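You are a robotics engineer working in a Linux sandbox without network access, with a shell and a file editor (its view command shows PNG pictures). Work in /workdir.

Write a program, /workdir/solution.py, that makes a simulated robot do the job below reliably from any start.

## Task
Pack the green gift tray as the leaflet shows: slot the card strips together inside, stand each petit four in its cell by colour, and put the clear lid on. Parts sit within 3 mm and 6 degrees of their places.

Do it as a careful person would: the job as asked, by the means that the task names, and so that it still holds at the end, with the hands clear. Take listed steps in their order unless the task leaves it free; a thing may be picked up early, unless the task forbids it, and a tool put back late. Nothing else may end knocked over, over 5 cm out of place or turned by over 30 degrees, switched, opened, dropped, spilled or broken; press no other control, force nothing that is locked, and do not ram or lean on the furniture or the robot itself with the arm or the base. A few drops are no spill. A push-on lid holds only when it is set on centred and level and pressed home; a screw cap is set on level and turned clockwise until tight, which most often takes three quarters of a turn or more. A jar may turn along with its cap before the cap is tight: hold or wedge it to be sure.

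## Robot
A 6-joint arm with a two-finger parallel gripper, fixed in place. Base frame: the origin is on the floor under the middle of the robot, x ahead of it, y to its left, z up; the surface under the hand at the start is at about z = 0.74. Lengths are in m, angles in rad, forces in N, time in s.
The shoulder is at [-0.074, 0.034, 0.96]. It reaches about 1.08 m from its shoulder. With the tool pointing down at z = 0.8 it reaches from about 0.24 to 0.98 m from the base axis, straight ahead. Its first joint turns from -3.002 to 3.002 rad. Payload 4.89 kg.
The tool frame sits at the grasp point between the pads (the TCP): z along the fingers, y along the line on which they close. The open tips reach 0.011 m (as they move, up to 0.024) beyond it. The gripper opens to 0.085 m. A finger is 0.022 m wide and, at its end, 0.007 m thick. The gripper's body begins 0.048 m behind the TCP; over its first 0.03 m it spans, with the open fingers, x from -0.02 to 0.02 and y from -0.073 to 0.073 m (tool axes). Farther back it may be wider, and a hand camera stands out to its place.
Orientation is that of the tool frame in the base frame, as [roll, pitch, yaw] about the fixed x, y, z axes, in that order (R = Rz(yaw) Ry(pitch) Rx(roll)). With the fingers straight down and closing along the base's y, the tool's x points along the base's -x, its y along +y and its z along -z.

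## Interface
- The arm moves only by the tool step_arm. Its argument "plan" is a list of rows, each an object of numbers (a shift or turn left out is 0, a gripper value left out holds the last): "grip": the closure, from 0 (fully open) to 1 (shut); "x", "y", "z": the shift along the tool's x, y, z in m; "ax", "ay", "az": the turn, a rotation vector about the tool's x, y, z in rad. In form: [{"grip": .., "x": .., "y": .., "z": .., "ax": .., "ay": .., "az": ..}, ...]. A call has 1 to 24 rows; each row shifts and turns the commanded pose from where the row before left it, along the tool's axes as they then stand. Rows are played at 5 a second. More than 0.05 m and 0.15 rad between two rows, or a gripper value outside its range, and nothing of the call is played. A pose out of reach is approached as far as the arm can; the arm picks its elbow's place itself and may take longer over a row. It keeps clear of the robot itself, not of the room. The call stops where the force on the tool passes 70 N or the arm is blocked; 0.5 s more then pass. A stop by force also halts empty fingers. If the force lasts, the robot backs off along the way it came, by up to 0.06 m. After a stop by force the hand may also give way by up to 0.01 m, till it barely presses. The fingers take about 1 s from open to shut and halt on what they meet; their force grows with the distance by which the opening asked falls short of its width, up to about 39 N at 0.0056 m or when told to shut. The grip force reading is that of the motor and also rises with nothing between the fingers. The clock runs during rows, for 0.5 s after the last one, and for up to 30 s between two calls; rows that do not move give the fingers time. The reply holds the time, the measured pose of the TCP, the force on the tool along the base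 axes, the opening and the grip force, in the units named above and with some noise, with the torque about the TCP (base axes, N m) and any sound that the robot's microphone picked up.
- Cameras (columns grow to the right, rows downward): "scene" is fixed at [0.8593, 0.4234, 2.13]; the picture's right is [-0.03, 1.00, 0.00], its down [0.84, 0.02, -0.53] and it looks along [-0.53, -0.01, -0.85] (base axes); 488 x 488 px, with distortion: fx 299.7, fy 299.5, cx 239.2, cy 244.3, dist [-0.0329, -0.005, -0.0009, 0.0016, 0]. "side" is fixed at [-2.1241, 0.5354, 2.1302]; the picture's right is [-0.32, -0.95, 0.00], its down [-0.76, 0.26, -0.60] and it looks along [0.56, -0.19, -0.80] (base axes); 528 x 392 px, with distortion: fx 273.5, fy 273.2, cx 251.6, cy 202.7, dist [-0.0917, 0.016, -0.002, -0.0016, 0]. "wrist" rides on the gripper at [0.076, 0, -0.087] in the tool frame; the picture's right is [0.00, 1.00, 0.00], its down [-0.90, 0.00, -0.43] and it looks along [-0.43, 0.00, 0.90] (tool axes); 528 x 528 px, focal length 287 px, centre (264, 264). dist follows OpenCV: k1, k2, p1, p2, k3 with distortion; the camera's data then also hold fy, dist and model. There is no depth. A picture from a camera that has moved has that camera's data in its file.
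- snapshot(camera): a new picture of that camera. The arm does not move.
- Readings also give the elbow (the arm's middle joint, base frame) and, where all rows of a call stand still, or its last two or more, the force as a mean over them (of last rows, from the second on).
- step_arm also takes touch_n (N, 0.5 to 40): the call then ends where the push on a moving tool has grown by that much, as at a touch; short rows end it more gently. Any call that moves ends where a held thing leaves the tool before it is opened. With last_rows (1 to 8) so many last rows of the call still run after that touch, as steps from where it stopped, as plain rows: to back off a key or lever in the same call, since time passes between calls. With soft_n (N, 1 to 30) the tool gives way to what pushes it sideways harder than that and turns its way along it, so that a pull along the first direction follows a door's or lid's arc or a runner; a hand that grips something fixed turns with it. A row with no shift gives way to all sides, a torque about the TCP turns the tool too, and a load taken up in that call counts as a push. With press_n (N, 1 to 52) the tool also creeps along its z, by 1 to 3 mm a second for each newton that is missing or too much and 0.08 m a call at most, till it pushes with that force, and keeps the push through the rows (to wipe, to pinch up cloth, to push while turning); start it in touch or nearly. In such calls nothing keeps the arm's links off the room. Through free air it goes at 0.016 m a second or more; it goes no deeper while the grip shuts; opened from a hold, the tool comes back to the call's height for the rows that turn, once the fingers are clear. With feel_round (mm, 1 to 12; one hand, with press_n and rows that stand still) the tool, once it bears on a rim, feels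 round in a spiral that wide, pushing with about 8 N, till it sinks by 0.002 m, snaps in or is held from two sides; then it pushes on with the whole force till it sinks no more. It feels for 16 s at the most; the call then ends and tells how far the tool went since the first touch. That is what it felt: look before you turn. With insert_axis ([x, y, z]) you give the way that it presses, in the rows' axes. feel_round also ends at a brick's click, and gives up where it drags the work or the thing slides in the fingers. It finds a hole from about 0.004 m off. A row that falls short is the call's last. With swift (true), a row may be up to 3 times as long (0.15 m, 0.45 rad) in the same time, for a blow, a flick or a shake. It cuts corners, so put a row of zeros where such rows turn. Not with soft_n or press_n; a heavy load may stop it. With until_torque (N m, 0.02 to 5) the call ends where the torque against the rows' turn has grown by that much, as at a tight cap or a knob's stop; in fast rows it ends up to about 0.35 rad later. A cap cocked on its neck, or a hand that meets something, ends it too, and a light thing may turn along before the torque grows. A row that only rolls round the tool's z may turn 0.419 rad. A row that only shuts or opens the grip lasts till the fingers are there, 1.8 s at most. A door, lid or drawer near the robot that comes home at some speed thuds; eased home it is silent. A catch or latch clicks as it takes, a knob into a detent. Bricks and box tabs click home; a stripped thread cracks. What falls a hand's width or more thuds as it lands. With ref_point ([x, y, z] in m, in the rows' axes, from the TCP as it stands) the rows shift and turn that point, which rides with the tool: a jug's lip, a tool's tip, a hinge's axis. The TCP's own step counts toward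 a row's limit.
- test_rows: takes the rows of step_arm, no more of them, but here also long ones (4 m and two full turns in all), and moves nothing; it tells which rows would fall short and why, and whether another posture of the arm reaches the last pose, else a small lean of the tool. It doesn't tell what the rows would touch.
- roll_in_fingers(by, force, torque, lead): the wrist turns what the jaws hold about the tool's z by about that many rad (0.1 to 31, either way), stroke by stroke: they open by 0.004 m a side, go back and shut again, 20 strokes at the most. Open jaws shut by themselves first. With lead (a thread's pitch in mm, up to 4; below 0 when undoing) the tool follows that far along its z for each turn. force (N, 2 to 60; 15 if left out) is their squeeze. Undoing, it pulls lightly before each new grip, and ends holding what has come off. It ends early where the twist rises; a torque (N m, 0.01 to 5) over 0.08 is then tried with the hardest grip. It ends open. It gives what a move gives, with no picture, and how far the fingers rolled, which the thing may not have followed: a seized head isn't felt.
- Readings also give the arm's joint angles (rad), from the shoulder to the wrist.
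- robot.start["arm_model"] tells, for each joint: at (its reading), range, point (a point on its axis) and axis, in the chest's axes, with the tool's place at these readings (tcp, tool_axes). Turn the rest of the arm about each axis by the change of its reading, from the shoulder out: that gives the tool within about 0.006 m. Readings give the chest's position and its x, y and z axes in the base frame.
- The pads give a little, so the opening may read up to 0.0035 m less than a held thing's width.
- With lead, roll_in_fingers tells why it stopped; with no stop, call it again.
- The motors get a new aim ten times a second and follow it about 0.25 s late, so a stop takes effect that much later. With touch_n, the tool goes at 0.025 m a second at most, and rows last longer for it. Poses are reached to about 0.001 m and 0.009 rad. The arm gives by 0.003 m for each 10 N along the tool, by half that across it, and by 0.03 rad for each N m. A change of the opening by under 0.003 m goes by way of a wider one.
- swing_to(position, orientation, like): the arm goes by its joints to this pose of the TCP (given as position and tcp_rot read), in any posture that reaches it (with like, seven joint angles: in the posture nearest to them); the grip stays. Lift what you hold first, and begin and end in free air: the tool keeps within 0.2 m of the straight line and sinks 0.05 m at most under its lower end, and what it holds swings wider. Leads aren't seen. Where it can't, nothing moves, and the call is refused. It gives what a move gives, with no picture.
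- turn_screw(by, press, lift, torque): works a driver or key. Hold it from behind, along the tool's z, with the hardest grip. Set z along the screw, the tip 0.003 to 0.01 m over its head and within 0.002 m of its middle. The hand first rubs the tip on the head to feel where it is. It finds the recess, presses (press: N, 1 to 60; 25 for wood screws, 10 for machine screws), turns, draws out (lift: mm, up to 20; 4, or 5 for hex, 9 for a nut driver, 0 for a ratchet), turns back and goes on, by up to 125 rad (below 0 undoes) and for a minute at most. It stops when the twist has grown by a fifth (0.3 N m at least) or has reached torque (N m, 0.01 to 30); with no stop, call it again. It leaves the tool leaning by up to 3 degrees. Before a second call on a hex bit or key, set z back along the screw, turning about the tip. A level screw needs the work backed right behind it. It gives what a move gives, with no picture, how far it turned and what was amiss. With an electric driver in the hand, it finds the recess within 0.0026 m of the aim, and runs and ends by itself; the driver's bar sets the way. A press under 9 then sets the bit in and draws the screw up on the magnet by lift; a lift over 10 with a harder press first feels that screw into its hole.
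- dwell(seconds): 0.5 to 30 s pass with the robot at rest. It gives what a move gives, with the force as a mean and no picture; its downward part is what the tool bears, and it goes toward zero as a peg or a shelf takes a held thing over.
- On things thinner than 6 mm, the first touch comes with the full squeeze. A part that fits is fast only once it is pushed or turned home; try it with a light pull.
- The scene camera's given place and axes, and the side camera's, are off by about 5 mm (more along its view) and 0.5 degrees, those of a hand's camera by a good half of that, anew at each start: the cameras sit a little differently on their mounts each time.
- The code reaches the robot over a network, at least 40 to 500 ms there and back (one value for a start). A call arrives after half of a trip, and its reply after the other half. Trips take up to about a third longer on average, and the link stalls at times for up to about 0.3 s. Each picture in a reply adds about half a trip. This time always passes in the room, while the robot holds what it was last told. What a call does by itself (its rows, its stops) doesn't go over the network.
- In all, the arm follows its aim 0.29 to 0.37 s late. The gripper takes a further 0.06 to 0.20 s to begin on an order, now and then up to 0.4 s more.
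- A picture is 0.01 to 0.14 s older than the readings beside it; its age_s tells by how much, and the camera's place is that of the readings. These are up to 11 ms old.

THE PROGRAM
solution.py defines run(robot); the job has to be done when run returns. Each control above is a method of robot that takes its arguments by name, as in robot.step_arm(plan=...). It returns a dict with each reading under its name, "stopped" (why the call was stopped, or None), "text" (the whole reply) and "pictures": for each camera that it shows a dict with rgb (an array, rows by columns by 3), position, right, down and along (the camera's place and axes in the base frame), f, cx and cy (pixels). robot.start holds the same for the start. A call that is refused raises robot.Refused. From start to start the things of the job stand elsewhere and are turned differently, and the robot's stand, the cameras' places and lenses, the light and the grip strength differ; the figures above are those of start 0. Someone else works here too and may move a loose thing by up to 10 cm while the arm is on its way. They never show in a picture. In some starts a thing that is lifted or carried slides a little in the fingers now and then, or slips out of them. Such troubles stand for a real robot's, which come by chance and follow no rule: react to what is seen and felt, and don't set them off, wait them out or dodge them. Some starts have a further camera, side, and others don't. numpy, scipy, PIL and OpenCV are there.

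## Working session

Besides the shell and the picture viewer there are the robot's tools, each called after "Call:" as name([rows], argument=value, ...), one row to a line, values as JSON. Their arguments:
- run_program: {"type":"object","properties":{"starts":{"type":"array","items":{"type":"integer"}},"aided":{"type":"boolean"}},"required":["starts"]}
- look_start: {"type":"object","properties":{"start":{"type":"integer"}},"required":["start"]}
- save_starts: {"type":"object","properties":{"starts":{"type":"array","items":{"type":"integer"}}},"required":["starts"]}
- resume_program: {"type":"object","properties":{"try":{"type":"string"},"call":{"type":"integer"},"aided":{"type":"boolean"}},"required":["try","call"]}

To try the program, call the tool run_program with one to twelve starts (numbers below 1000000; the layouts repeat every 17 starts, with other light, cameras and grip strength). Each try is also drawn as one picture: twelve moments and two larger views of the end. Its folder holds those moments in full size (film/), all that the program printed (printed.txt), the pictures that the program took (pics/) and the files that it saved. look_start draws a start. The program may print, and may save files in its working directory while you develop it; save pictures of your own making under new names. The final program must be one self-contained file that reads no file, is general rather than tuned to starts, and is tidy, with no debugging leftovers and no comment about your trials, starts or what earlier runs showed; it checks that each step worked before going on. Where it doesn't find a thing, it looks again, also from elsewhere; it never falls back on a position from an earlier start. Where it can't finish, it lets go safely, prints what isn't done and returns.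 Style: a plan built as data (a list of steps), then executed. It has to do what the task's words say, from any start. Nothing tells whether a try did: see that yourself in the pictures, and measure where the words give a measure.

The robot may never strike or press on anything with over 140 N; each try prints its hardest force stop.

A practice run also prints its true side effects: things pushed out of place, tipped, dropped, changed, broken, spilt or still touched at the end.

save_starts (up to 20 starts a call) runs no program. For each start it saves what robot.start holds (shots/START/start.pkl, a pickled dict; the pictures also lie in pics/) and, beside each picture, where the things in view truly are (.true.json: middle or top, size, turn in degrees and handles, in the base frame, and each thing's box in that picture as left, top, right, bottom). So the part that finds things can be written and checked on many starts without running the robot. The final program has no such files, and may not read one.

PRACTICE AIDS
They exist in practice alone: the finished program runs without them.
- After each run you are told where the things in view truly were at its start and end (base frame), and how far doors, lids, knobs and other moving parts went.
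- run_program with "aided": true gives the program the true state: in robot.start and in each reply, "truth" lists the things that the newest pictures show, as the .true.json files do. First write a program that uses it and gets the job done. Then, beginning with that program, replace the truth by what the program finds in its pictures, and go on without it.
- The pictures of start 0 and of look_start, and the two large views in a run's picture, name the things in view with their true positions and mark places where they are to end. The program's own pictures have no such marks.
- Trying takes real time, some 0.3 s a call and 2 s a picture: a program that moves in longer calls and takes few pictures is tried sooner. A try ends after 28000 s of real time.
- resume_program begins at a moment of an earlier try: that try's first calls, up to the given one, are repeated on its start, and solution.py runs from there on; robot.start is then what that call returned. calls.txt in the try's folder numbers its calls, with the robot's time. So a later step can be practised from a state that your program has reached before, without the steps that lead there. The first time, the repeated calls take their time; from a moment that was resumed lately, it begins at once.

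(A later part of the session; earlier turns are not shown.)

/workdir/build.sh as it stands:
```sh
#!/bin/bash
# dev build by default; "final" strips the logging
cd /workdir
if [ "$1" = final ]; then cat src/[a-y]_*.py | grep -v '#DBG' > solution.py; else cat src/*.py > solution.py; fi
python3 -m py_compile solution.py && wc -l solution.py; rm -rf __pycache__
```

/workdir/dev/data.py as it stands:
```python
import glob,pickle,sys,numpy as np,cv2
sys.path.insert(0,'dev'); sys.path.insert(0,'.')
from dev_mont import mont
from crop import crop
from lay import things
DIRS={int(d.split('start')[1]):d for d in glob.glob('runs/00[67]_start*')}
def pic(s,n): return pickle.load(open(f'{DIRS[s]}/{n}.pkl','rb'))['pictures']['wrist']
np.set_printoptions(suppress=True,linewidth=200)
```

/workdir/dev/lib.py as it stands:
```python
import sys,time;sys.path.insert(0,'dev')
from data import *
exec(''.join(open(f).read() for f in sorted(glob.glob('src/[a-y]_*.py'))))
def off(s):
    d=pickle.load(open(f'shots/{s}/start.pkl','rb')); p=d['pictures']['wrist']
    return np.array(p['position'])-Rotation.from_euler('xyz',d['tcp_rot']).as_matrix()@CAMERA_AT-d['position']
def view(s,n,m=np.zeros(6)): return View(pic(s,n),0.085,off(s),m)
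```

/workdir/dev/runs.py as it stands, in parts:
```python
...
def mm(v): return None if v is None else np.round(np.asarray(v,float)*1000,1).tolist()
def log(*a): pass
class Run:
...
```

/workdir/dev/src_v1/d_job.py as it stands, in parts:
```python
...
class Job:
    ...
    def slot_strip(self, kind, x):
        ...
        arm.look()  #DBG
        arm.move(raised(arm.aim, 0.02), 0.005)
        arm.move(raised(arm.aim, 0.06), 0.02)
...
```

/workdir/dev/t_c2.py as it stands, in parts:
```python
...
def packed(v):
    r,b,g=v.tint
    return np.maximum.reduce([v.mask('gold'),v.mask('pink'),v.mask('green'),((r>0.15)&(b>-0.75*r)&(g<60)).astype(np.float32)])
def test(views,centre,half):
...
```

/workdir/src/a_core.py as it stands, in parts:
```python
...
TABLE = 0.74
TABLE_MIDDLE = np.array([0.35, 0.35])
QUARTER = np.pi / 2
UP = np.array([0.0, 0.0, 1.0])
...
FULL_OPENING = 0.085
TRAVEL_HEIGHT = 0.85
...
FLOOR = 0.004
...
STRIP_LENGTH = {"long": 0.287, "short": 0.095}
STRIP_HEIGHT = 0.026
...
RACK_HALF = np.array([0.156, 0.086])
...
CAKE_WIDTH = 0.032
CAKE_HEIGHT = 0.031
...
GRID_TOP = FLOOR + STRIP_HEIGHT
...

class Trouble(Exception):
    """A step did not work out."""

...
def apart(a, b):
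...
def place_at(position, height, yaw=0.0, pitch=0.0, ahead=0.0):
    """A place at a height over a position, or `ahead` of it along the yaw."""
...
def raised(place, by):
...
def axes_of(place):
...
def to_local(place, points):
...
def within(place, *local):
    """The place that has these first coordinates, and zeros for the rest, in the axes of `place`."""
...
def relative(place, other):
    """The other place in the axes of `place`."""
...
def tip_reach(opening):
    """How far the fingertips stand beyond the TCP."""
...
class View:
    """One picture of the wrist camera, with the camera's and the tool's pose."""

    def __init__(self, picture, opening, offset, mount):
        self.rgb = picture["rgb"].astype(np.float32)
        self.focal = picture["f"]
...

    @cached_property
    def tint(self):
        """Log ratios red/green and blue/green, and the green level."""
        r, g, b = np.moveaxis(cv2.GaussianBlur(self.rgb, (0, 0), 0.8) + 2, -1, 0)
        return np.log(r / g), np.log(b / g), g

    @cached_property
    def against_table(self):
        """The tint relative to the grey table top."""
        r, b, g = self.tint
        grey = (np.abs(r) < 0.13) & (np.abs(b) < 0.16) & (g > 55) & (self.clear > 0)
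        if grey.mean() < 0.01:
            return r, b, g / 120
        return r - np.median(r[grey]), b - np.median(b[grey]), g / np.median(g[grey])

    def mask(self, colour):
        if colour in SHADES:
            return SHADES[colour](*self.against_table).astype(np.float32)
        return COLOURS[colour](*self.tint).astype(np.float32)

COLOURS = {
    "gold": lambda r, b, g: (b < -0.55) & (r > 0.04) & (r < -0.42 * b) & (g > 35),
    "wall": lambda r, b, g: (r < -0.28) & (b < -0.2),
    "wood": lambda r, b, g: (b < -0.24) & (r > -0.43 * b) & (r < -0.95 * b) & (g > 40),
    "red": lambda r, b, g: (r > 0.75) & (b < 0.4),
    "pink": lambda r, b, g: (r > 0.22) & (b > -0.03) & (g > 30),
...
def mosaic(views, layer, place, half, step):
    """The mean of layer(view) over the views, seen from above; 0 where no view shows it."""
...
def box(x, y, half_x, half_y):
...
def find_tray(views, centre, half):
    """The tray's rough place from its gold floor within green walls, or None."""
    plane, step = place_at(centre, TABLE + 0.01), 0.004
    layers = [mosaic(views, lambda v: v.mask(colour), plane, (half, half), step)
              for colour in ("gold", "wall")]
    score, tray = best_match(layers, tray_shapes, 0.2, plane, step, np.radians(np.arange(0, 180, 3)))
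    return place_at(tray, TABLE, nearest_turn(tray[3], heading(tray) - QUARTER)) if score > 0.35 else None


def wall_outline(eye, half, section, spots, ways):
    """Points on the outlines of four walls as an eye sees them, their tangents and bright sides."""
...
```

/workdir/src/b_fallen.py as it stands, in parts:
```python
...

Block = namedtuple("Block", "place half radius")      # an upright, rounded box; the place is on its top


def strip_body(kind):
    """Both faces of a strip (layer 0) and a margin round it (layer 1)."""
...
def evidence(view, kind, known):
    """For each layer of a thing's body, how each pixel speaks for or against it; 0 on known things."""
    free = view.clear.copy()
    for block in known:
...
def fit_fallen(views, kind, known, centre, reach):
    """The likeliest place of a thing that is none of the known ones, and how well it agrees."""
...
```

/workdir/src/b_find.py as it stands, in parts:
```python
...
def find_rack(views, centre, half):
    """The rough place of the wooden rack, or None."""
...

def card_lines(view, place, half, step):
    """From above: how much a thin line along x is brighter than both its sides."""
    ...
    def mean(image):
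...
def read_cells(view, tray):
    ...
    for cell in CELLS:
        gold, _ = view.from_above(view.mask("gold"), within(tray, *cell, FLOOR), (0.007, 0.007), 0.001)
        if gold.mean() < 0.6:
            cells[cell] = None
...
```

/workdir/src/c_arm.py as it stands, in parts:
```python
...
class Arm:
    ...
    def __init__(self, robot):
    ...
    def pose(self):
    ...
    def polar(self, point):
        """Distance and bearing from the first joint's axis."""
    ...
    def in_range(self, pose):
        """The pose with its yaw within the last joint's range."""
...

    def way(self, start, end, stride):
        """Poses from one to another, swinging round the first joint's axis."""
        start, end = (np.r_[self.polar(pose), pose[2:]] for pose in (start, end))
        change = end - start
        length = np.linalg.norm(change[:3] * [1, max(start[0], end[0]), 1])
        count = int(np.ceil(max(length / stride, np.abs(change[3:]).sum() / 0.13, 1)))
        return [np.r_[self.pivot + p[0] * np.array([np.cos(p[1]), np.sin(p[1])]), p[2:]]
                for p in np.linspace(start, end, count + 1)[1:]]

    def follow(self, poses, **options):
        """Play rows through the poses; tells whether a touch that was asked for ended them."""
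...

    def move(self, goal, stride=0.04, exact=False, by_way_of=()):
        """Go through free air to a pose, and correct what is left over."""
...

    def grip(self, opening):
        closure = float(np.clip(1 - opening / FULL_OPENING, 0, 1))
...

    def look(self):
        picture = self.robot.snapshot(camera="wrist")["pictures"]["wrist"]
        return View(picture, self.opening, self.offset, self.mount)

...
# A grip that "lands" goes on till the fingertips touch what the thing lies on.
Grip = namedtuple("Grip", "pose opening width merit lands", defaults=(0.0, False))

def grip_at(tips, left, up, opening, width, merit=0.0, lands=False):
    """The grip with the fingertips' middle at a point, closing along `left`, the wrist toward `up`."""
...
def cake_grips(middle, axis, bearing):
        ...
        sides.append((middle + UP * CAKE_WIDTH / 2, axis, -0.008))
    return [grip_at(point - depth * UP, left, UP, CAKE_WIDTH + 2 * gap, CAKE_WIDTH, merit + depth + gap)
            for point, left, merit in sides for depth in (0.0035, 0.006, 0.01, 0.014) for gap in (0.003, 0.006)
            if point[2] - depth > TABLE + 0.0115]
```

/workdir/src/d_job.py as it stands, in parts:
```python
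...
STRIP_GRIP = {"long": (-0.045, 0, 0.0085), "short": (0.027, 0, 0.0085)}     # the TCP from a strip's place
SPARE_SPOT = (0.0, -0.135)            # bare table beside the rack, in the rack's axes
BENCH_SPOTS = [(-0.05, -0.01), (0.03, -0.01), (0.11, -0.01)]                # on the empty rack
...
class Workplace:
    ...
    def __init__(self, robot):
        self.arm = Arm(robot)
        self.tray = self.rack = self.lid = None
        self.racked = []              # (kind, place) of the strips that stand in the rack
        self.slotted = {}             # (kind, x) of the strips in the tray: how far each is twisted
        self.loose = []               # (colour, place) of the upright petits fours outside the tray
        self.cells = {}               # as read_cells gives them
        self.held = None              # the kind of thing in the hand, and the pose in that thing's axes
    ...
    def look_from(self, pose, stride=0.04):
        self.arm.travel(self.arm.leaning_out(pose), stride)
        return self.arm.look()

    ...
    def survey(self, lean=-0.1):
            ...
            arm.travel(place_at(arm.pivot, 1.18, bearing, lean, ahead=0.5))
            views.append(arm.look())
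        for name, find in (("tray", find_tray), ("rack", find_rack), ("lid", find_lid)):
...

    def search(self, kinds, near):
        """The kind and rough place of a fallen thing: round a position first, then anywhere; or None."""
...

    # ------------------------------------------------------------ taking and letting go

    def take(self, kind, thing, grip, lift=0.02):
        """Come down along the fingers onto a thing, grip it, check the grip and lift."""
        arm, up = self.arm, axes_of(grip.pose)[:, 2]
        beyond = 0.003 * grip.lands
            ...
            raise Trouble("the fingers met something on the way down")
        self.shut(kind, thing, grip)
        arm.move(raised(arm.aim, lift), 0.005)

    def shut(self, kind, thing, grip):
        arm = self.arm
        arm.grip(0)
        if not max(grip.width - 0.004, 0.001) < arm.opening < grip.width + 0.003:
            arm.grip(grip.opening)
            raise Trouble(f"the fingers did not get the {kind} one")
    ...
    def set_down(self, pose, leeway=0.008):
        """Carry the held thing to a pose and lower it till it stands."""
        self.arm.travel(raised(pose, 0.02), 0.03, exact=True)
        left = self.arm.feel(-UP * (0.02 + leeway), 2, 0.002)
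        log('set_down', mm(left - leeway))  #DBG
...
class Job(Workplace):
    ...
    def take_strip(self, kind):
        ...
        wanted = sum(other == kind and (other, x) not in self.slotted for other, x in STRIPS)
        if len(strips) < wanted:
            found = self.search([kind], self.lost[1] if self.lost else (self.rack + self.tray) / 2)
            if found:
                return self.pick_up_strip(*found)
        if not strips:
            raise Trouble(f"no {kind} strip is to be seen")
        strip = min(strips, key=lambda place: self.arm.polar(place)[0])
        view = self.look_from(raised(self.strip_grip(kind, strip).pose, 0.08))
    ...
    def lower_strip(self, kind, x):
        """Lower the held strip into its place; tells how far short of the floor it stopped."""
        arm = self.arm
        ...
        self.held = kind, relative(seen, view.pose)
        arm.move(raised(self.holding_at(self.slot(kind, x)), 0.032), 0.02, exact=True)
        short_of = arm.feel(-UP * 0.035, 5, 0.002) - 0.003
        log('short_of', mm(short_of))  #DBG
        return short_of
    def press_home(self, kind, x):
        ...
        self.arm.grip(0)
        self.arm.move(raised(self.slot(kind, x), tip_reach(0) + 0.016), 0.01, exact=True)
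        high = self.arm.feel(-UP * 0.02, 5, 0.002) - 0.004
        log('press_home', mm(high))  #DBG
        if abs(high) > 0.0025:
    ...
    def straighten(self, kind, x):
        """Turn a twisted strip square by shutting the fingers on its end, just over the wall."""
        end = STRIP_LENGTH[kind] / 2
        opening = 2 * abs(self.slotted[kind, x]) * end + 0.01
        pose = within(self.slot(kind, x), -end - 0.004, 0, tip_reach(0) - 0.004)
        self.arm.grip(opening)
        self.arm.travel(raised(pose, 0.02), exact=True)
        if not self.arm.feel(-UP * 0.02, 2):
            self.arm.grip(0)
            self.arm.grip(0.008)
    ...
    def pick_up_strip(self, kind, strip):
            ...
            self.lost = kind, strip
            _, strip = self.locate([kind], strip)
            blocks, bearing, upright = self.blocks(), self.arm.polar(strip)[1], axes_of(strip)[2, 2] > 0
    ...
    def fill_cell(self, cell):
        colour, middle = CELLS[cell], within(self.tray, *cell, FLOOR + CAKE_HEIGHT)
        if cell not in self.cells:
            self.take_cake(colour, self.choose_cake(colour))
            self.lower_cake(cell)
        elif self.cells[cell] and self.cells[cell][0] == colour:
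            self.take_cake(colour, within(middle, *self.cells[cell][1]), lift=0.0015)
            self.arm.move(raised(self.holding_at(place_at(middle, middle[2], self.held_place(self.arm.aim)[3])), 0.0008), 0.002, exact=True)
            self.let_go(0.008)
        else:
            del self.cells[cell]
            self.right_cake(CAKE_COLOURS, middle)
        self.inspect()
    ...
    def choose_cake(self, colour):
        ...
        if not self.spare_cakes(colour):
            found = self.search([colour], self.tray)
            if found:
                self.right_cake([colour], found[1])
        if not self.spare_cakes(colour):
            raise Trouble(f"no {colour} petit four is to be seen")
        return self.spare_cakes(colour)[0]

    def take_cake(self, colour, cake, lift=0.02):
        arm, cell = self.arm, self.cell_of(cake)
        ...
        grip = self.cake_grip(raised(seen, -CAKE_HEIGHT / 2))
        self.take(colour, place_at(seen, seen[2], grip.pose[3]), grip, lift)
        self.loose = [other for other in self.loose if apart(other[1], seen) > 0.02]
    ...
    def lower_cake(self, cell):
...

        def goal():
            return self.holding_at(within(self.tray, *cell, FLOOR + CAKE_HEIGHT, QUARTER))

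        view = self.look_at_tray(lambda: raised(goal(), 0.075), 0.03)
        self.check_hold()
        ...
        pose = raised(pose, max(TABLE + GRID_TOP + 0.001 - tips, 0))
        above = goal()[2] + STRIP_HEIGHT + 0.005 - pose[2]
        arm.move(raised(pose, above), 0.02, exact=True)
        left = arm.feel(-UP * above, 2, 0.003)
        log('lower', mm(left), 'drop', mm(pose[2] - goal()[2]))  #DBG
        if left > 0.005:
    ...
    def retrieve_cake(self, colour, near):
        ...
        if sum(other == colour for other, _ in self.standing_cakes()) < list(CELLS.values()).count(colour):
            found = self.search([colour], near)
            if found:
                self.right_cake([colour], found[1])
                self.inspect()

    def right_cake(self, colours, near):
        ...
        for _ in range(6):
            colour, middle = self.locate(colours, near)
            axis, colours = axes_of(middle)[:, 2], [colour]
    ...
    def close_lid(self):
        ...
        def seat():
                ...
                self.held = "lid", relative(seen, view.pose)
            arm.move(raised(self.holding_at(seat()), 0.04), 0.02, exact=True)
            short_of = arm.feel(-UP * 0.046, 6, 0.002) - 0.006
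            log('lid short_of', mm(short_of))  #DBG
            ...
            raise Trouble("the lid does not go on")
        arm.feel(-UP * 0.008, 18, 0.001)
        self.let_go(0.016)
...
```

```bash
cd /workdir; python3 - <<'E'
s=open('dev/t_c2.py').read()
s=s.replace("return np.maximum.reduce([v.mask('gold'),v.mask('pink'),v.mask('green'),((r>0.15)&(b>-0.75*r)&(g<60)).astype(np.float32)])",
"return ((np.hypot(r,b)>0.27)&(r>-0.28)&(r<0.75)&((v.mask('wood')==0)|(g<70))).astype(np.float32)")
s+='''
import lib
for s_ in sorted(lib.DIRS):
    if s_==14: continue
    s,s2,t=test([View(lib.pic(s_,f'survey_{k}'),0.085,lib.off(s_),np.zeros(6)) for k in range(3)],TABLE_MIDDLE,0.7); print(s_,'%.2f/%.2f'%(s,s2),end=' ')
'''
open('dev/t_c2.py','w').write(s)
E
python3 dev/t_c2.py
```

```text
40 1.24/0.13 [-0.0, 0.1] | 257 0.96/0.09 [-0.7, -0.0] | 432 0.91/0.13 [-0.7, 0.1] | survey 7 1.25/0.39 [4.0, -1.1] lid on 0.17/0.08 [28.8, 1.0]
70 1.09/0.15 [-3.3, 2.2] | 463 0.88/0.11 [-1.1, 0.7] | 837 0.89/0.11 [2.8, 4.3] | survey 7 1.30/0.42 [-2.3, -1.4] lid on 0.21/0.15 [11.2, -5.8]
46 1.29/0.20 [0.7, -0.8] | 273 0.95/0.18 [0.5, -0.5] | 495 0.93/0.15 [0.7, -1.1] | survey 7 1.32/0.52 [-0.6, -2.4] lid on 0.14/0.08 [16.9, 2.0]
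0 1.29/0.51 1 1.35/0.38 2 1.55/0.39 3 1.29/0.49 4 1.44/0.53 5 1.24/0.52 6 1.39/0.47 7 1.34/0.51 8 1.38/0.51 9 1.14/0.51 10 1.43/0.55 11 1.48/0.50 12 1.25/0.46 13 1.35/0.43 16 1.35/0.50 
```

```bash
cd /workdir; cp -r src dev/src_v2; python3 - <<'E'
import re
def sub(f,a,b,n=1):
    s=open(f).read(); assert s.count(a)>=1,(f,a); assert n==0 or s.count(a)==n,(f,a,s.count(a)); open(f,'w').write(s.replace(a,b))
def between(f,a,b,new):
    s=open(f).read(); i=s.index(a); j=s.index(b,i); open(f,'w').write(s[:i]+new+s[j:])
A,B,F,C,D=('src/'+x for x in ('a_core.py','b_find.py','b_fallen.py','c_arm.py','d_job.py'))
# ---- core
sub(A,'''class Trouble(Exception):''','''# An upright, rounded box; its place is on its top.
Block = namedtuple("Block", "place half radius")


class Trouble(Exception):''')
sub(F,'''
Block = namedtuple("Block", "place half radius")      # an upright, rounded box; the place is on its top

''','\n')
sub(A,'def __init__(self, picture, opening, offset, mount):\n        self.rgb = picture["rgb"].astype(np.float32)','def __init__(self, picture, opening, offset, mount, table=None):\n        self.rgb, self.table = picture["rgb"].astype(np.float32), table')
between(A,'    @cached_property\n    def against_table','    def mask(','''    @cached_property
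    def on_table(self):
        """1 for the pixels that show the table's working area or what lies on it."""
        rows, columns = np.indices(self.clear.shape)
        rays = np.dstack([columns - self.middle[0], rows - self.middle[1], 0 * rows + self.focal]) @ self.axes.T
        spots = self.at + rays * (TABLE - self.at[2]) / np.minimum(rays[..., 2:], -1)
        x, y, _ = np.moveaxis(to_local(self.table.place, spots), -1, 0)
        return self.clear * box(x, y, *self.table.half)

    @cached_property
    def against_table(self):
        """The tint relative to the grey table top."""
        r, b, g = self.tint
        grey = (np.abs(r) < 0.16) & (np.abs(b) < 0.16) & (g > 55) & (self.on_table > 0)
        if grey.mean() < 0.01:
            return r, b, g / 120
        return r - np.median(r[grey]), b - np.median(b[grey]), g / np.median(g[grey])

''')
between(A,'    "gold": lambda','    "wall": lambda','''    "gold": lambda r, b, g: (b < -0.25) & (r > 0) & (r < -0.6 * b) & (g > 25),
    "vivid": lambda r, b, g: (np.hypot(r, b) > 0.27) & (r > -0.28) & (r < 0.75) & ~(COLOURS["wood"](r, b, g) & (g > 70)),
''')
sub(A,'''"""The tray's rough place from its gold floor within green walls, or None."""
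    plane, step = place_at(centre, TABLE + 0.01), 0.004''','''"""The tray's rough place from its gold floor or vivid contents within green walls, or None."""
    plane, step = place_at(centre, TABLE + 0.015), 0.004''')
sub(A,'("gold", "wall")]','("vivid", "wall")]')
sub(A,'if score > 0.35 else None\n\n\ndef wall_outline','if score > 0.62 else None\n\n\ndef wall_outline')
# ---- find
sub(B,'''def card_lines(''','''def find_table(views, rack):
    """The table's working area: from the near edge, where the warm floor ends, to beyond the rack."""
    def edge(frame):
        warmth = mosaic(views, lambda v: np.clip(v.tint[0] - v.tint[1], -0.2, 0.2), frame, (0.15, 0.3), step)
        fall = -gaussian_filter1d(np.median(warmth, 0), 1.5, order=1)
        return fall.max(), within(frame, (fall.argmax() - len(fall) // 2) * step)

    step, corner = 0.003, within(rack, -RACK_HALF[0])
    frames = [within(corner, 0, 0, 0, turn) for turn in np.radians(np.arange(-25, 26))]
    _, near_edge = max((edge(within(frame, -0.05, 0.35)) for frame in frames), key=lambda pair: pair[0])
    return Block(within(near_edge, 0.252, -0.07), (0.25, 0.6), 0)


def card_lines(''')
sub(B,'''within(tray, *cell, FLOOR), (0.007, 0.007), 0.001)
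        if gold.mean() < 0.6:''','''within(tops, *cell, -CAKE_HEIGHT / 2), (0.006, 0.006), 0.001)
        if gold.mean() < 0.6:''')
sub(F,'free = view.clear.copy()','free = view.on_table.copy()')
# ---- arm
between(C,'    def way(self','    def follow','''    def way(self, start, end, stride):
        """Poses from one to another, swinging round the first joint's axis."""
        start, end = (np.r_[self.polar(pose), pose[2:]] for pose in (start, end))
        change = end - start
        length = np.linalg.norm(change[:3] * [1, max(start[0], end[0]), 1])
        count = int(np.ceil(max(length / stride, np.abs(change[3:]).sum() / min(10 * stride, 0.13), 1)))
        return [np.r_[self.pivot + p[0] * np.array([np.cos(p[1]), np.sin(p[1])]), p[2:]]
                for p in np.linspace(start, end, count + 1)[1:]]

''')
between(C,'    def move(self','    def grip(self','''    def move(self, goal, stride=0.04, by_way_of=()):
        """Go through free air to a pose."""
        goal = self.in_range(goal)
        corners, poses = [self.aim, *by_way_of, goal], []
        for start, end in zip(corners, corners[1:]):
            if np.abs(end - start).max() > 0.0002:
                poses += self.way(start, end, stride) + [end]
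        self.follow(poses + [goal])
        if (np.abs(self.pose - goal) > np.repeat((0.007, 0.03), 3)).any():
            self.aim = self.pose
            self.follow(self.way(self.aim, goal, stride) + [goal])

    def travel(self, goal, stride=0.04):
        """Like move, but up first, then across above everything on the table, then down."""
        goal = self.in_range(goal)
        far = apart(self.aim, goal) > 0.012 or np.abs(self.aim - goal)[3:].max() > 0.12
        corners = [raised(pose, max(TRAVEL_HEIGHT - pose[2], 0)) for pose in (self.aim, goal)]
        self.move(goal, stride, corners if far else ())

    def rise(self, height, stride=0.02):
        if self.aim[2] < height:
            self.move(raised(self.aim, height - self.aim[2]), stride)

    def feel(self, poses, force, stride=0.002):
        """Go slowly through the poses till the push grows by `force`; tells how far from the last that was.

        Slow moves are the exact ones, so what is left over after one goes toward correcting the aim.
        """
        poses = [self.in_range(pose) for pose in poses]
        for goal in poses:
            change, weights = goal - self.aim, np.repeat((1, 0.04), 3)
            if self.follow(self.way(self.aim, goal, stride), touch_n=force):
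                self.aim = goal + change * ((self.pose - goal) * weights @ change) / (change * weights @ change)
                return max(np.linalg.norm((self.aim - poses[-1])[:3]), 0.0001)
        log('  feel', mm(self.pose - self.aim))  #DBG
        self.aim = self.aim + 0.35 * (self.pose - self.aim)
        return 0.0

''')
sub(C,'def look(self):','def look(self, table):'); sub(C,'self.offset, self.mount)','self.offset, self.mount, table)')
sub(C,'''Grip = namedtuple("Grip", "pose opening width merit lands", defaults=(0.0, False))''','''Grip = namedtuple("Grip", "pose opening width merit lands by_way_of", defaults=(0.0, False, ()))''')
between(C,'    return [grip_at(point - depth * UP','            if point[2]','''    best = 0.008 if axis[2] > 0.95 else 0.014       # a shallow hold lets an upright one down deep into its cell
    return [grip_at(point - depth * UP, left, UP, CAKE_WIDTH + 2 * gap, CAKE_WIDTH, merit + gap - 2 * abs(depth - best))
            for point, left, merit in sides for depth in (0.006, 0.008, 0.011, 0.014) for gap in (0.003, 0.006)
''')
s=open(C).read()+'''

def cell_grip(tray, middle):
    """A grip on a petit four in a cell: one finger first nudges it toward the wall, to get down beside it."""
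    x, y, _ = to_local(tray, middle[:3])
    over, down = GRID_TOP + 0.001, FLOOR + (0.023 if axes_of(middle)[2, 2] > 0.95 else 0.0212)
    path = [(min(abs(y) + 0.0025, 0.0315), over), (0.0355, over), (0.0315, over), (0.0315, down)]
    poses = [within(tray, x, np.sign(y) * out, height + tip_reach(0.042)) for out, height in path]
    return Grip(poses[-1], 0.042, CAKE_WIDTH, by_way_of=poses[:-1])
'''
open(C,'w').write(s)
# ---- job
sub(D,'self.tray = self.rack = self.lid = None','self.table = self.tray = self.rack = self.lid = None')
sub(D,'return self.arm.look()','return self.arm.look(self.table)')
sub(D,'views.append(arm.look())','views.append(arm.look(self.table))')
sub(D,'''        self.loose = []
        for view in views:''','''        self.table, self.loose = self.table or find_table(views, self.rack), []
        for view in views:''')
between(D,'    def search(self','    # ------------------------------------------------------------ taking','''    def best_fit(self, kinds, view_sets, centre, reach, ruled_out=()):
        fits = [(kind, *fit_fallen(views, kind, self.known_things(kind) + list(ruled_out), centre, reach))
                for views in view_sets for kind in kinds]
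        kind, place, score = max(fits, key=lambda fit: fit[2])
        log('fit', len(view_sets[0]), kind, mm(place[:3]), np.degrees(place[3:]).round().tolist(), 'up', axes_of(place)[:, 2].round(2).tolist(), score)  #DBG
        return (kind, place) if score > 0.05 else None

    def sightings(self, kinds, near):
        """Spots where a fallen thing may be: a given one, then those seen round it, then those seen anywhere."""
        yield near
        ruled_out = []
        for look, centre, reach in ((lambda: [self.look_down(near, 1.0)], near, 0.25), (self.survey, TABLE_MIDDLE, 0.65)):
            view_sets = [[view] for view in look()]
            for _ in range(3):
                found = self.best_fit(kinds, view_sets, centre, reach, ruled_out)
                if found is None:
                    break
                yield found[1]
                ruled_out.append(Block(place_at(found[1], found[1][2] + 0.013), (0, 0), 0.03))

    def find_fallen(self, kinds, near):
        """The kind and exact place of a fallen thing, confirmed from three sides."""
        self.arm.grip(FULL_OPENING)
        height, reach = (0.93, 0.12) if "long" in kinds else (0.85, 0.04)
        for spot in self.sightings(kinds, near):
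            for _ in range(2):
                bearing = self.arm.polar(spot)[1]
                views = [self.look_from(place_at(spot, height, bearing + turn, ahead=-0.02)) for turn in (2.1, 0, -2.1)]
                found = self.best_fit(kinds, [views], spot, reach)
                if found is None:
                    break
                if apart(found[1], spot) < 0.7 * reach:
                    return found
                spot = found[1]
        raise Trouble("what has fallen is nowhere to be seen")

''')
between(D,'        arm, up = self.arm, axes_of(grip.pose)','        self.shut(kind, thing, grip)','''        arm, beyond = self.arm, 0.003 * grip.lands
        way = [*grip.by_way_of, within(grip.pose, 0, 0, -beyond)]
        arm.grip(grip.opening)
        arm.travel(within(way[0], 0, 0, 0.028))
        left = arm.feel(way, 2.5, 0.002 if grip.lands or grip.by_way_of else 0.004)
        log('take', kind, mm(grip.pose), grip.opening, 'left', mm(left))  #DBG
        if left > 0.002 + 2 * beyond:
            raise Trouble("the fingers met something on the way down")
''')
sub(D,'''0.03, exact=True)
        left = self.arm.feel(-UP * (0.02 + leeway), 2, 0.002)''','''0.03)
        left = self.arm.feel([raised(pose, -leeway)], 2)''')
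sub(D,'''        if len(strips) < wanted:
            found = self.search([kind], self.lost[1] if self.lost else (self.rack + self.tray) / 2)
            if found:
                return self.pick_up_strip(*found)
        if not strips:
            raise Trouble(f"no {kind} strip is to be seen")
''','''        if len(strips) < wanted:
            return self.pick_up_strip(kind, self.lost[1] if self.lost else (self.rack + self.tray) / 2)
''')
sub(D,'''        """Lower the held strip into its place; tells how far short of the floor it stopped."""''','''        """Lower the held strip into its place, one end first; tells how far short of the floor it stopped."""''')
between(D,'        arm.move(raised(self.holding_at(self.slot(kind, x)), 0.032)',"        log('short_of'",'''        end = STRIP_LENGTH[kind] / 2
        corners = [within(self.slot(kind, x), end + ahead, 0, height - STRIP_HEIGHT, 0, dip / (2 * end))
                   for ahead, height, dip in STRIP_PATH]
        poses = [self.holding_at(within(corner, -end, 0, STRIP_HEIGHT)) for corner in corners]
        arm.move(poses[0], 0.02)
        short_of = arm.feel(poses[1:], 5) + STRIP_PATH[-1][1]
''')
sub(D,'''SPARE_SPOT =''','''# A strip is barely shorter than the tray is wide, so one lower corner goes in first and meets its wall:
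# (that corner's distance ahead of its place, its height over the floor, how far it dips under the other).
STRIP_PATH = [(-0.003, 0.036, 0.009), (-0.003, 0.0153, 0.009), (0.001, 0.0153, 0.009),
              (0.002, 0.0153, 0), (0.0015, -0.003, 0)]
SPARE_SPOT =''')
between(D,'        self.arm.move(raised(self.slot(kind, x), tip_reach(0) + 0.016)',"        log('press_home'",'''        pose = raised(self.slot(kind, x), tip_reach(0))
        self.arm.move(raised(pose, 0.016), 0.01)
        high = self.arm.feel([raised(pose, -0.004)], 5) - 0.004
''')
sub(D,'''0.02), exact=True)
        if not self.arm.feel(-UP * 0.02, 2):''','''0.02))
        if not self.arm.feel([pose], 2):''')
sub(D,'            _, strip = self.locate([kind], strip)','            _, strip = self.find_fallen([kind], strip)')
between(D,'        if cell not in self.cells:\n            self.take_cake','        else:\n            del self.cells','''        if cell not in self.cells:
            self.take_cake(colour, self.choose_cake(colour))
            self.lower_cake(cell)
        elif self.cells[cell] and self.cells[cell][0] == colour:
            self.take_cake(colour, within(middle, *self.cells[cell][1]))
            self.lower_cake(cell)
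''')
sub(D,'''            found = self.search([colour], self.tray)
            if found:
                self.right_cake([colour], found[1])
        if not self.spare_cakes(colour):
            raise Trouble(f"no {colour} petit four is to be seen")
''','''            self.right_cake([colour], self.tray)
''')
sub(D,'def take_cake(self, colour, cake, lift=0.02):','def take_cake(self, colour, cake):')
sub(D,'grip.pose[3]), grip, lift)','grip.pose[3]), grip)')
sub(D,'def take(self, kind, thing, grip, lift=0.02):','def take(self, kind, thing, grip):')
sub(D,'arm.move(raised(arm.aim, lift), 0.005)','arm.move(raised(arm.aim, 0.02), 0.005)')
sub(D,'''        arm = self.arm
        grips = [grip._replace(''','''        arm = self.arm
        if self.cell_of(middle) and middle[2] < TABLE + FLOOR + CAKE_WIDTH / 2 + 0.003:
            return cell_grip(self.tray, middle)
        grips = [grip._replace(''')
sub(D,'''        def goal():
            return self.holding_at(within(self.tray, *cell, FLOOR + CAKE_HEIGHT, QUARTER))

        view = self.look_at_tray(lambda: raised(goal(), 0.075), 0.03)''','''        def goal(x=cell[0]):
            return self.holding_at(within(self.tray, x, cell[1], FLOOR + CAKE_HEIGHT, QUARTER))

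        view = self.look_at_tray(lambda: raised(goal(np.clip(cell[0], -0.07, 0.07)), 0.08), 0.03)''')
between(D,'        above = goal()[2]',"        log('lower'",'''        arm.move(raised(goal(), STRIP_HEIGHT + 0.006), 0.02, [raised(goal(), 0.06)])
        left = arm.feel([pose], 2, 0.003)
''')
sub(D,'''            found = self.search([colour], near)
            if found:
                self.right_cake([colour], found[1])
                self.inspect()''','''            self.right_cake([colour], near)
            self.inspect()''')
sub(D,'self.locate(colours, near)','self.find_fallen(colours, near)')
sub(D,'''0.04), 0.02, exact=True)
            short_of = arm.feel(-UP * 0.046, 6, 0.002) - 0.006''','''0.04), 0.02)
            short_of = arm.feel([raised(self.holding_at(seat()), -0.006)], 6) - 0.006''')
sub(D,'arm.feel(-UP * 0.008, 18, 0.001)','arm.feel([raised(arm.aim, -0.008)], 18, 0.001)')
E
grep -n "exact\|search(\|locate(" src/*.py | grep -v '"""' | head; ./build.sh; cat > dev/t_tab2.py <<'E'
exec(open('dev/runs.py').read())
import lib
for s in sorted(lib.DIRS):
    if s==14: continue
    S=[View(lib.pic(s,f'survey_{k}'),0.085,lib.off(s),np.zeros(6)) for k in range(3)]
    rack=find_rack(S,TABLE_MIDDLE,0.7); T=find_table(S,rack); e=within(T.place,-0.25)
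    print(s,round(np.degrees(e[3]),1),round(e[:3]@axes_of(e)[:,0],3),mm(relative(e,rack)[[0,1,3]]),end=' | ')
R=Run('011_start18'); S=[R.view(n) for n in list(R.P)[:3]]; rack=find_rack(S,TABLE_MIDDLE,0.7); T=find_table(S,rack)
V=[R.view(n) for n in (125,127,129,134)]
for v in V: v.table=T
q,s=fit_fallen(V[:3],'short',[],np.array([.635,.19,.75]),0.04); print('\n',mm(q[:3]),np.degrees(q[3:]).round(),s)
q,s=fit_fallen(V[3:],'short',[],np.array([.635,.19,.75]),0.25); print(mm(q[:3]),np.degrees(q[3:]).round(),s)
E
python3 dev/t_tab2.py
```

```text
src/a_core.py:236:def edge_search(image, pixels, normals, reach):
src/a_core.py:258:        shift, slope = edge_search(image, pixels, normals, reach)
src/c_arm.py:98:        Slow moves are the exact ones, so what is left over after one goes toward correcting the aim.
1640 solution.py
0 45.0 0.399 [181.1, -304.4, -157.1] | 1 44.0 0.495 [209.9, -274.6, 34.9] | 2 29.0 0.71 [57.4, -214.1, 436.3] | 3 45.0 0.352 [228.1, -250.2, 192.0] | 4 45.0 0.401 [227.4, -266.4, 87.3] | 5 45.0 0.4 [171.0, -282.7, -17.5] | 6 45.0 0.448 [222.0, -282.7, -17.5] | 7 45.0 0.35 [216.0, -282.7, -17.5] | 8 45.0 0.401 [204.1, -309.8, -192.0] | 9 46.0 0.353 [193.5, -301.7, -139.6] | 10 45.0 0.351 [203.4, -293.6, -87.3] | 11 45.0 0.401 [213.1, -250.2, 192.0] | 12 46.0 0.36 [185.9, -274.6, 34.9] | 13 41.0 0.443 [208.1, -255.6, 157.1] | 16 45.0 0.397 [200.2, -234.4, 296.7] | 
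 [624.9, 177.5, 748.0] [-135.    1.   61.] 0.21786426602384124
[626.5, 178.8, 741.8] [ 45.  -4. -64.] 0.1939182706873981
```

```bash
cd /workdir; python3 - <<'E'
f='src/b_find.py'; s=open(f).read(); i=s.index('    def edge(frame):'); j=s.index('def card_lines')
s=s[:i]+'''    def warmth(view):
        r, b, _ = view.tint
        return np.where(np.hypot(r, b) < 0.42, np.clip(r - b, -0.1, 0.2), -0.05).astype(np.float32)

    def edge(frame):
        fall = -gaussian_filter1d(mosaic(views, warmth, frame, (0.13, 0.3), step).mean(0), 2, order=1)
        return fall.max(), within(frame, (fall.argmax() - len(fall) // 2) * step)

    step, corner = 0.003, within(rack, -RACK_HALF[0])
    frames = [within(within(corner, 0, 0, 0, turn), -0.05, 0.35) for turn in np.radians(np.arange(-25, 26))]
    _, near_edge = max(map(edge, frames), key=lambda pair: pair[0])
    return Block(within(near_edge, 0.252, -0.07), (0.25, 0.6), 0)


'''+s[j:]
open(f,'w').write(s)
E
python3 dev/t_tab2.py | head -1; ./build.sh
```

```text
0 45.0 0.399 [181.1, -304.4, -157.1] | 1 45.0 0.497 [204.0, -277.3, 17.5] | 2 45.0 0.495 [229.1, -255.6, 157.1] | 3 45.0 0.352 [228.1, -250.2, 192.0] | 4 45.0 0.401 [227.4, -266.4, 87.3] | 5 45.0 0.4 [171.0, -282.7, -17.5] | 6 45.0 0.448 [222.0, -282.7, -17.5] | 7 45.0 0.35 [216.0, -282.7, -17.5] | 8 45.0 0.401 [204.1, -309.8, -192.0] | 9 45.0 0.352 [199.8, -299.0, -122.2] | 10 45.0 0.354 [200.4, -293.6, -87.3] | 11 45.0 0.398 [216.1, -250.2, 192.0] | 12 46.0 0.36 [185.9, -274.6, 34.9] | 13 45.0 0.448 [185.4, -266.4, 87.3] | 16 45.0 0.397 [200.2, -234.4, 296.7] | 
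1643 solution.py
```

```bash
cd /workdir; sed -i 's/Block(within(near_edge, 0.252, -0.07), (0.25, 0.6), 0)/Block(within(near_edge, 0.252, -0.04), (0.25, 0.56), 0)/' src/b_find.py; ./build.sh
```

```text
1643 solution.py
```

Call:
run_program(starts=[35,37,40,45])

```text
start 35: the program crashed; ended at 101 s after 55 calls; force stops 0; side effects: none; picture: runs/013_start35/film.png
truly, at the start (base frame, m): green gift tray middle [0.523, 0.598, 0.752], turned -49.0 degrees; long card strip middle [0.706, 0.298, 0.759], turned 45.0 degrees; short card strip middle [0.568, 0.337, 0.759], turned 45.0 degrees; short card strip middle [0.596, 0.309, 0.759], turned 45.0 degrees; short card strip middle [0.624, 0.281, 0.759], turned 45.0 degrees; short card strip middle [0.667, 0.436, 0.759], turned 45.0 degrees; short card strip middle [0.695, 0.408, 0.759], turned 45.0 degrees; brown chocolate petit four middle [0.074, 0.787, 0.757], turned 41.0 degrees; pink raspberry petit four middle [0.094, 0.674, 0.757], turned -118.0 degrees; green pistachio petit four middle [0.176, 0.563, 0.757], turned -84.0 degrees; brown chocolate petit four middle [0.18, 0.77, 0.761], turned -68.0 degrees; pink raspberry petit four middle [0.231, 0.696, 0.761], turned 171.0 degrees; green pistachio petit four middle [0.299, 0.669, 0.761], turned 77.0 degrees; green pistachio petit four middle [0.322, 0.718, 0.761], turned -45.0 degrees; pink raspberry petit four middle [0.279, 0.76, 0.761], turned -45.0 degrees; brown chocolate petit four middle [0.239, 0.817, 0.761], turned -133.0 degrees
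truly, at the end (base frame, m): green gift tray middle [0.561, 0.637, 0.752], turned -50.0 degrees; long card strip middle [0.706, 0.298, 0.759], turned 45.0 degrees; short card strip middle [0.568, 0.337, 0.759], turned 45.0 degrees; short card strip middle [0.596, 0.309, 0.759], turned 45.0 degrees; short card strip middle [0.624, 0.281, 0.759], turned 45.0 degrees; short card strip middle [0.667, 0.436, 0.759], turned 45.0 degrees; short card strip middle [0.695, 0.408, 0.759], turned 45.0 degrees; brown chocolate petit four middle [0.074, 0.787, 0.757], turned 41.0 degrees; pink raspberry petit four middle [0.094, 0.674, 0.757], turned -118.0 degrees; green pistachio petit four middle [0.176, 0.563, 0.757], turned -84.0 degrees; brown chocolate petit four middle [0.18, 0.77, 0.761], turned -68.0 degrees; pink raspberry petit four middle [0.231, 0.696, 0.761], turned 171.0 degrees; green pistachio petit four middle [0.299, 0.669, 0.761], turned 77.0 degrees; green pistachio petit four middle [0.322, 0.718, 0.761], turned -45.0 degrees; pink raspberry petit four middle [0.279, 0.76, 0.761], turned -45.0 degrees; brown chocolate petit four middle [0.239, 0.817, 0.761], turned -133.0 degrees
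Not done: find the parts and check the camera; slot in the long strip at 0 mm; slot in the short strip at -96 mm; slot in the short strip at -48 mm; slot in the short strip at 0 mm; slot in the short strip at 48 mm; slot in the short strip at 96 mm; stand a brown petit four at (-24, 24) mm; stand a brown petit four at (120, 24) mm; stand a brown petit four at (-120, -24) mm; stand a brown petit four at (24, -24) mm; stand a pink petit four at (-72, 24) mm; stand a pink petit four at (72, 24) mm; stand a pink petit four at (-72, -24) mm; stand a pink petit four at (72, -24) mm; stand a green petit four at (-120, 24) mm; stand a green petit four at (24, 24) mm; stand a green petit four at (-24, -24) mm; stand a green petit four at (120, -24) mm; put the lid on
Traceback (most recent call last):
  File "solution.py", line 1612, in run
    job.arm.rise(1.0, 0.04)
    ~~~~~~~~~~~~^^^^^^^^^^^
  File "solution.py", line 800, in rise
    self.move(raised(self.aim, height - self.aim[2]), stride)
    ~~~~~~~~~^^^^^^^^^^^^^^^^^^^^^^^^^^^^^^^^^^^^^^^^^^^^^^^^
  File "solution.py", line 786, in move
    self.follow(poses + [goal])
    ~~~~~~~~~~~^^^^^^^^^^^^^^^^
  File "solution.py", line 776, in follow
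    raise Trouble(stop or "a pose is out of reach")
<run_path>.Trouble: a pose is out of reach

start 37: the program ran to its end; ended at 695 s after 386 calls; force stops 0; side effects: none; picture: runs/013_start37/film.png
truly, at the start (base frame, m): green gift tray middle [0.417, 0.418, 0.752], turned -43.0 degrees; long card strip middle [0.675, 0.165, 0.759], turned 57.0 degrees; short card strip middle [0.532, 0.174, 0.759], turned 57.0 degrees; short card strip middle [0.566, 0.152, 0.759], turned 57.0 degrees; short card strip middle [0.599, 0.131, 0.759], turned 57.0 degrees; short card strip middle [0.609, 0.292, 0.759], turned 57.0 degrees; short card strip middle [0.642, 0.27, 0.759], turned 57.0 degrees; brown chocolate petit four middle [0.081, 0.576, 0.761], turned -45.0 degrees; pink raspberry petit four middle [0.073, 0.491, 0.757], turned 73.0 degrees; green pistachio petit four middle [0.123, 0.446, 0.757], turned -60.0 degrees; brown chocolate petit four middle [0.068, 0.701, 0.757], turned 101.0 degrees; pink raspberry petit four middle [0.166, 0.576, 0.761], turned -45.0 degrees; green pistachio petit four middle [0.18, 0.509, 0.761], turned 167.0 degrees; green pistachio petit four middle [0.251, 0.576, 0.761], turned -45.0 degrees; pink raspberry petit four middle [0.209, 0.619, 0.761], turned -45.0 degrees; brown chocolate petit four middle [0.166, 0.661, 0.761], turned -45.0 degrees
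truly, at the end (base frame, m): green gift tray middle [0.421, 0.418, 0.752], turned -43.0 degrees; long card strip middle [0.421, 0.418, 0.757], turned -43.0 degrees; short card strip middle [0.351, 0.483, 0.757], turned 47.0 degrees; short card strip middle [0.386, 0.451, 0.757], turned 47.0 degrees; short card strip middle [0.421, 0.418, 0.757], turned 47.0 degrees; short card strip middle [0.457, 0.385, 0.757], turned 47.0 degrees; short card strip middle [0.492, 0.353, 0.757], turned 47.0 degrees; brown chocolate petit four middle [0.42, 0.451, 0.761], turned -89.0 degrees; pink raspberry petit four middle [0.384, 0.485, 0.761], turned 33.0 degrees; green pistachio petit four middle [0.35, 0.517, 0.761], turned -92.0 degrees; brown chocolate petit four middle [0.317, 0.482, 0.761], turned 63.0 degrees; pink raspberry petit four middle [0.491, 0.387, 0.761], turned -79.0 degrees; green pistachio petit four middle [0.456, 0.42, 0.761], turned 137.0 degrees; green pistachio petit four middle [0.387, 0.417, 0.761], turned -69.0 degrees; pink raspberry petit four middle [0.352, 0.45, 0.761], turned -75.0 degrees; brown chocolate petit four middle [0.525, 0.354, 0.761], turned -80.0 degrees
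tries {}

start 40: the program ran to its end; ended at 792 s after 396 calls; force stops 0; side effects: none; picture: runs/013_start40/film.png
truly, at the start (base frame, m): green gift tray middle [0.502, 0.498, 0.752], turned -40.0 degrees; long card strip middle [0.736, 0.212, 0.759], turned 43.0 degrees; short card strip middle [0.6, 0.255, 0.759], turned 43.0 degrees; short card strip middle [0.627, 0.226, 0.759], turned 43.0 degrees; short card strip middle [0.655, 0.197, 0.759], turned 43.0 degrees; short card strip middle [0.701, 0.351, 0.759], turned 43.0 degrees; short card strip middle [0.729, 0.322, 0.759], turned 43.0 degrees; brown chocolate petit four middle [0.035, 0.72, 0.757], turned 124.0 degrees; pink raspberry petit four middle [0.194, 0.605, 0.761], turned -45.0 degrees; green pistachio petit four middle [0.162, 0.517, 0.757], turned 59.0 degrees; brown chocolate petit four middle [0.194, 0.689, 0.761], turned -45.0 degrees; pink raspberry petit four middle [0.237, 0.647, 0.761], turned -45.0 degrees; green pistachio petit four middle [0.252, 0.581, 0.761], turned 28.0 degrees; green pistachio petit four middle [0.322, 0.647, 0.761], turned -45.0 degrees; pink raspberry petit four middle [0.296, 0.689, 0.761], turned 50.0 degrees; brown chocolate petit four middle [0.132, 0.795, 0.757], turned 66.0 degrees
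truly, at the end (base frame, m): green gift tray middle [0.508, 0.503, 0.752], turned -40.0 degrees; long card strip middle [0.509, 0.502, 0.757], turned -40.0 degrees; short card strip middle [0.435, 0.564, 0.757], turned 50.0 degrees; short card strip middle [0.472, 0.533, 0.757], turned 50.0 degrees; short card strip middle [0.546, 0.472, 0.757], turned 50.0 degrees; short card strip middle [0.582, 0.44, 0.757], turned 50.0 degrees; brown chocolate petit four middle [0.402, 0.56, 0.761], turned 85.0 degrees; pink raspberry petit four middle [0.469, 0.568, 0.761], turned -73.0 degrees; green pistachio petit four middle [0.432, 0.598, 0.761], turned 33.0 degrees; brown chocolate petit four middle [0.506, 0.536, 0.761], turned -75.0 degrees; pink raspberry petit four middle [0.58, 0.475, 0.761], turned -69.0 degrees; green pistachio petit four middle [0.542, 0.505, 0.761], turned 4.0 degrees; green pistachio petit four middle [0.475, 0.499, 0.761], turned -61.0 degrees; pink raspberry petit four middle [0.439, 0.53, 0.761], turned 31.0 degrees; brown chocolate petit four middle [0.617, 0.444, 0.761], turned 33.0 degrees; green pistachio petit four middle [0.584, 0.406, 0.761], turned -115.0 degrees
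tries {'stand a brown petit four at (120, 24) mm': 2}

start 45: the program ran to its end; ended at 846 s after 395 calls; force stops 0; side effects: none; picture: runs/013_start45/film.png
truly, at the start (base frame, m): green gift tray middle [0.383, 0.599, 0.752], turned -45.0 degrees; long card strip middle [0.59, 0.302, 0.759], turned 57.0 degrees; short card strip middle [0.448, 0.312, 0.759], turned 57.0 degrees; short card strip middle [0.481, 0.29, 0.759], turned 57.0 degrees; short card strip middle [0.514, 0.268, 0.759], turned 57.0 degrees; short card strip middle [0.524, 0.429, 0.759], turned 57.0 degrees; short card strip middle [0.558, 0.407, 0.759], turned 57.0 degrees; brown chocolate petit four middle [-0.004, 0.714, 0.761], turned 57.0 degrees; pink raspberry petit four middle [0.029, 0.613, 0.757], turned -156.0 degrees; green pistachio petit four middle [0.055, 0.553, 0.757], turned 165.0 degrees; brown chocolate petit four middle [0.053, 0.76, 0.761], turned -45.0 degrees; pink raspberry petit four middle [0.082, 0.71, 0.761], turned -59.0 degrees; green pistachio petit four middle [0.148, 0.664, 0.761], turned -60.0 degrees; green pistachio petit four middle [0.18, 0.718, 0.761], turned -45.0 degrees; pink raspberry petit four middle [0.138, 0.76, 0.761], turned -45.0 degrees; brown chocolate petit four middle [0.019, 0.928, 0.757], turned -7.0 degrees
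truly, at the end (base frame, m): green gift tray middle [0.391, 0.605, 0.752], turned -45.0 degrees; long card strip middle [0.391, 0.605, 0.757], turned -45.0 degrees; short card strip middle [0.324, 0.673, 0.757], turned 45.0 degrees; short card strip middle [0.358, 0.639, 0.757], turned 45.0 degrees; short card strip middle [0.391, 0.606, 0.757], turned 45.0 degrees; short card strip middle [0.425, 0.571, 0.757], turned 44.0 degrees; short card strip middle [0.459, 0.537, 0.757], turned 44.0 degrees; brown chocolate petit four middle [0.392, 0.64, 0.761], turned 5.0 degrees; pink raspberry petit four middle [0.358, 0.674, 0.761], turned 154.0 degrees; green pistachio petit four middle [0.323, 0.707, 0.761], turned 119.0 degrees; brown chocolate petit four middle [0.493, 0.538, 0.761], turned -90.0 degrees; pink raspberry petit four middle [0.459, 0.571, 0.761], turned -102.0 degrees; green pistachio petit four middle [0.425, 0.605, 0.761], turned -96.0 degrees; green pistachio petit four middle [0.357, 0.606, 0.761], turned -82.0 degrees; pink raspberry petit four middle [0.324, 0.64, 0.761], turned -88.0 degrees; brown chocolate petit four middle [0.391, 0.571, 0.761], turned -59.0 degrees
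tries {}
```

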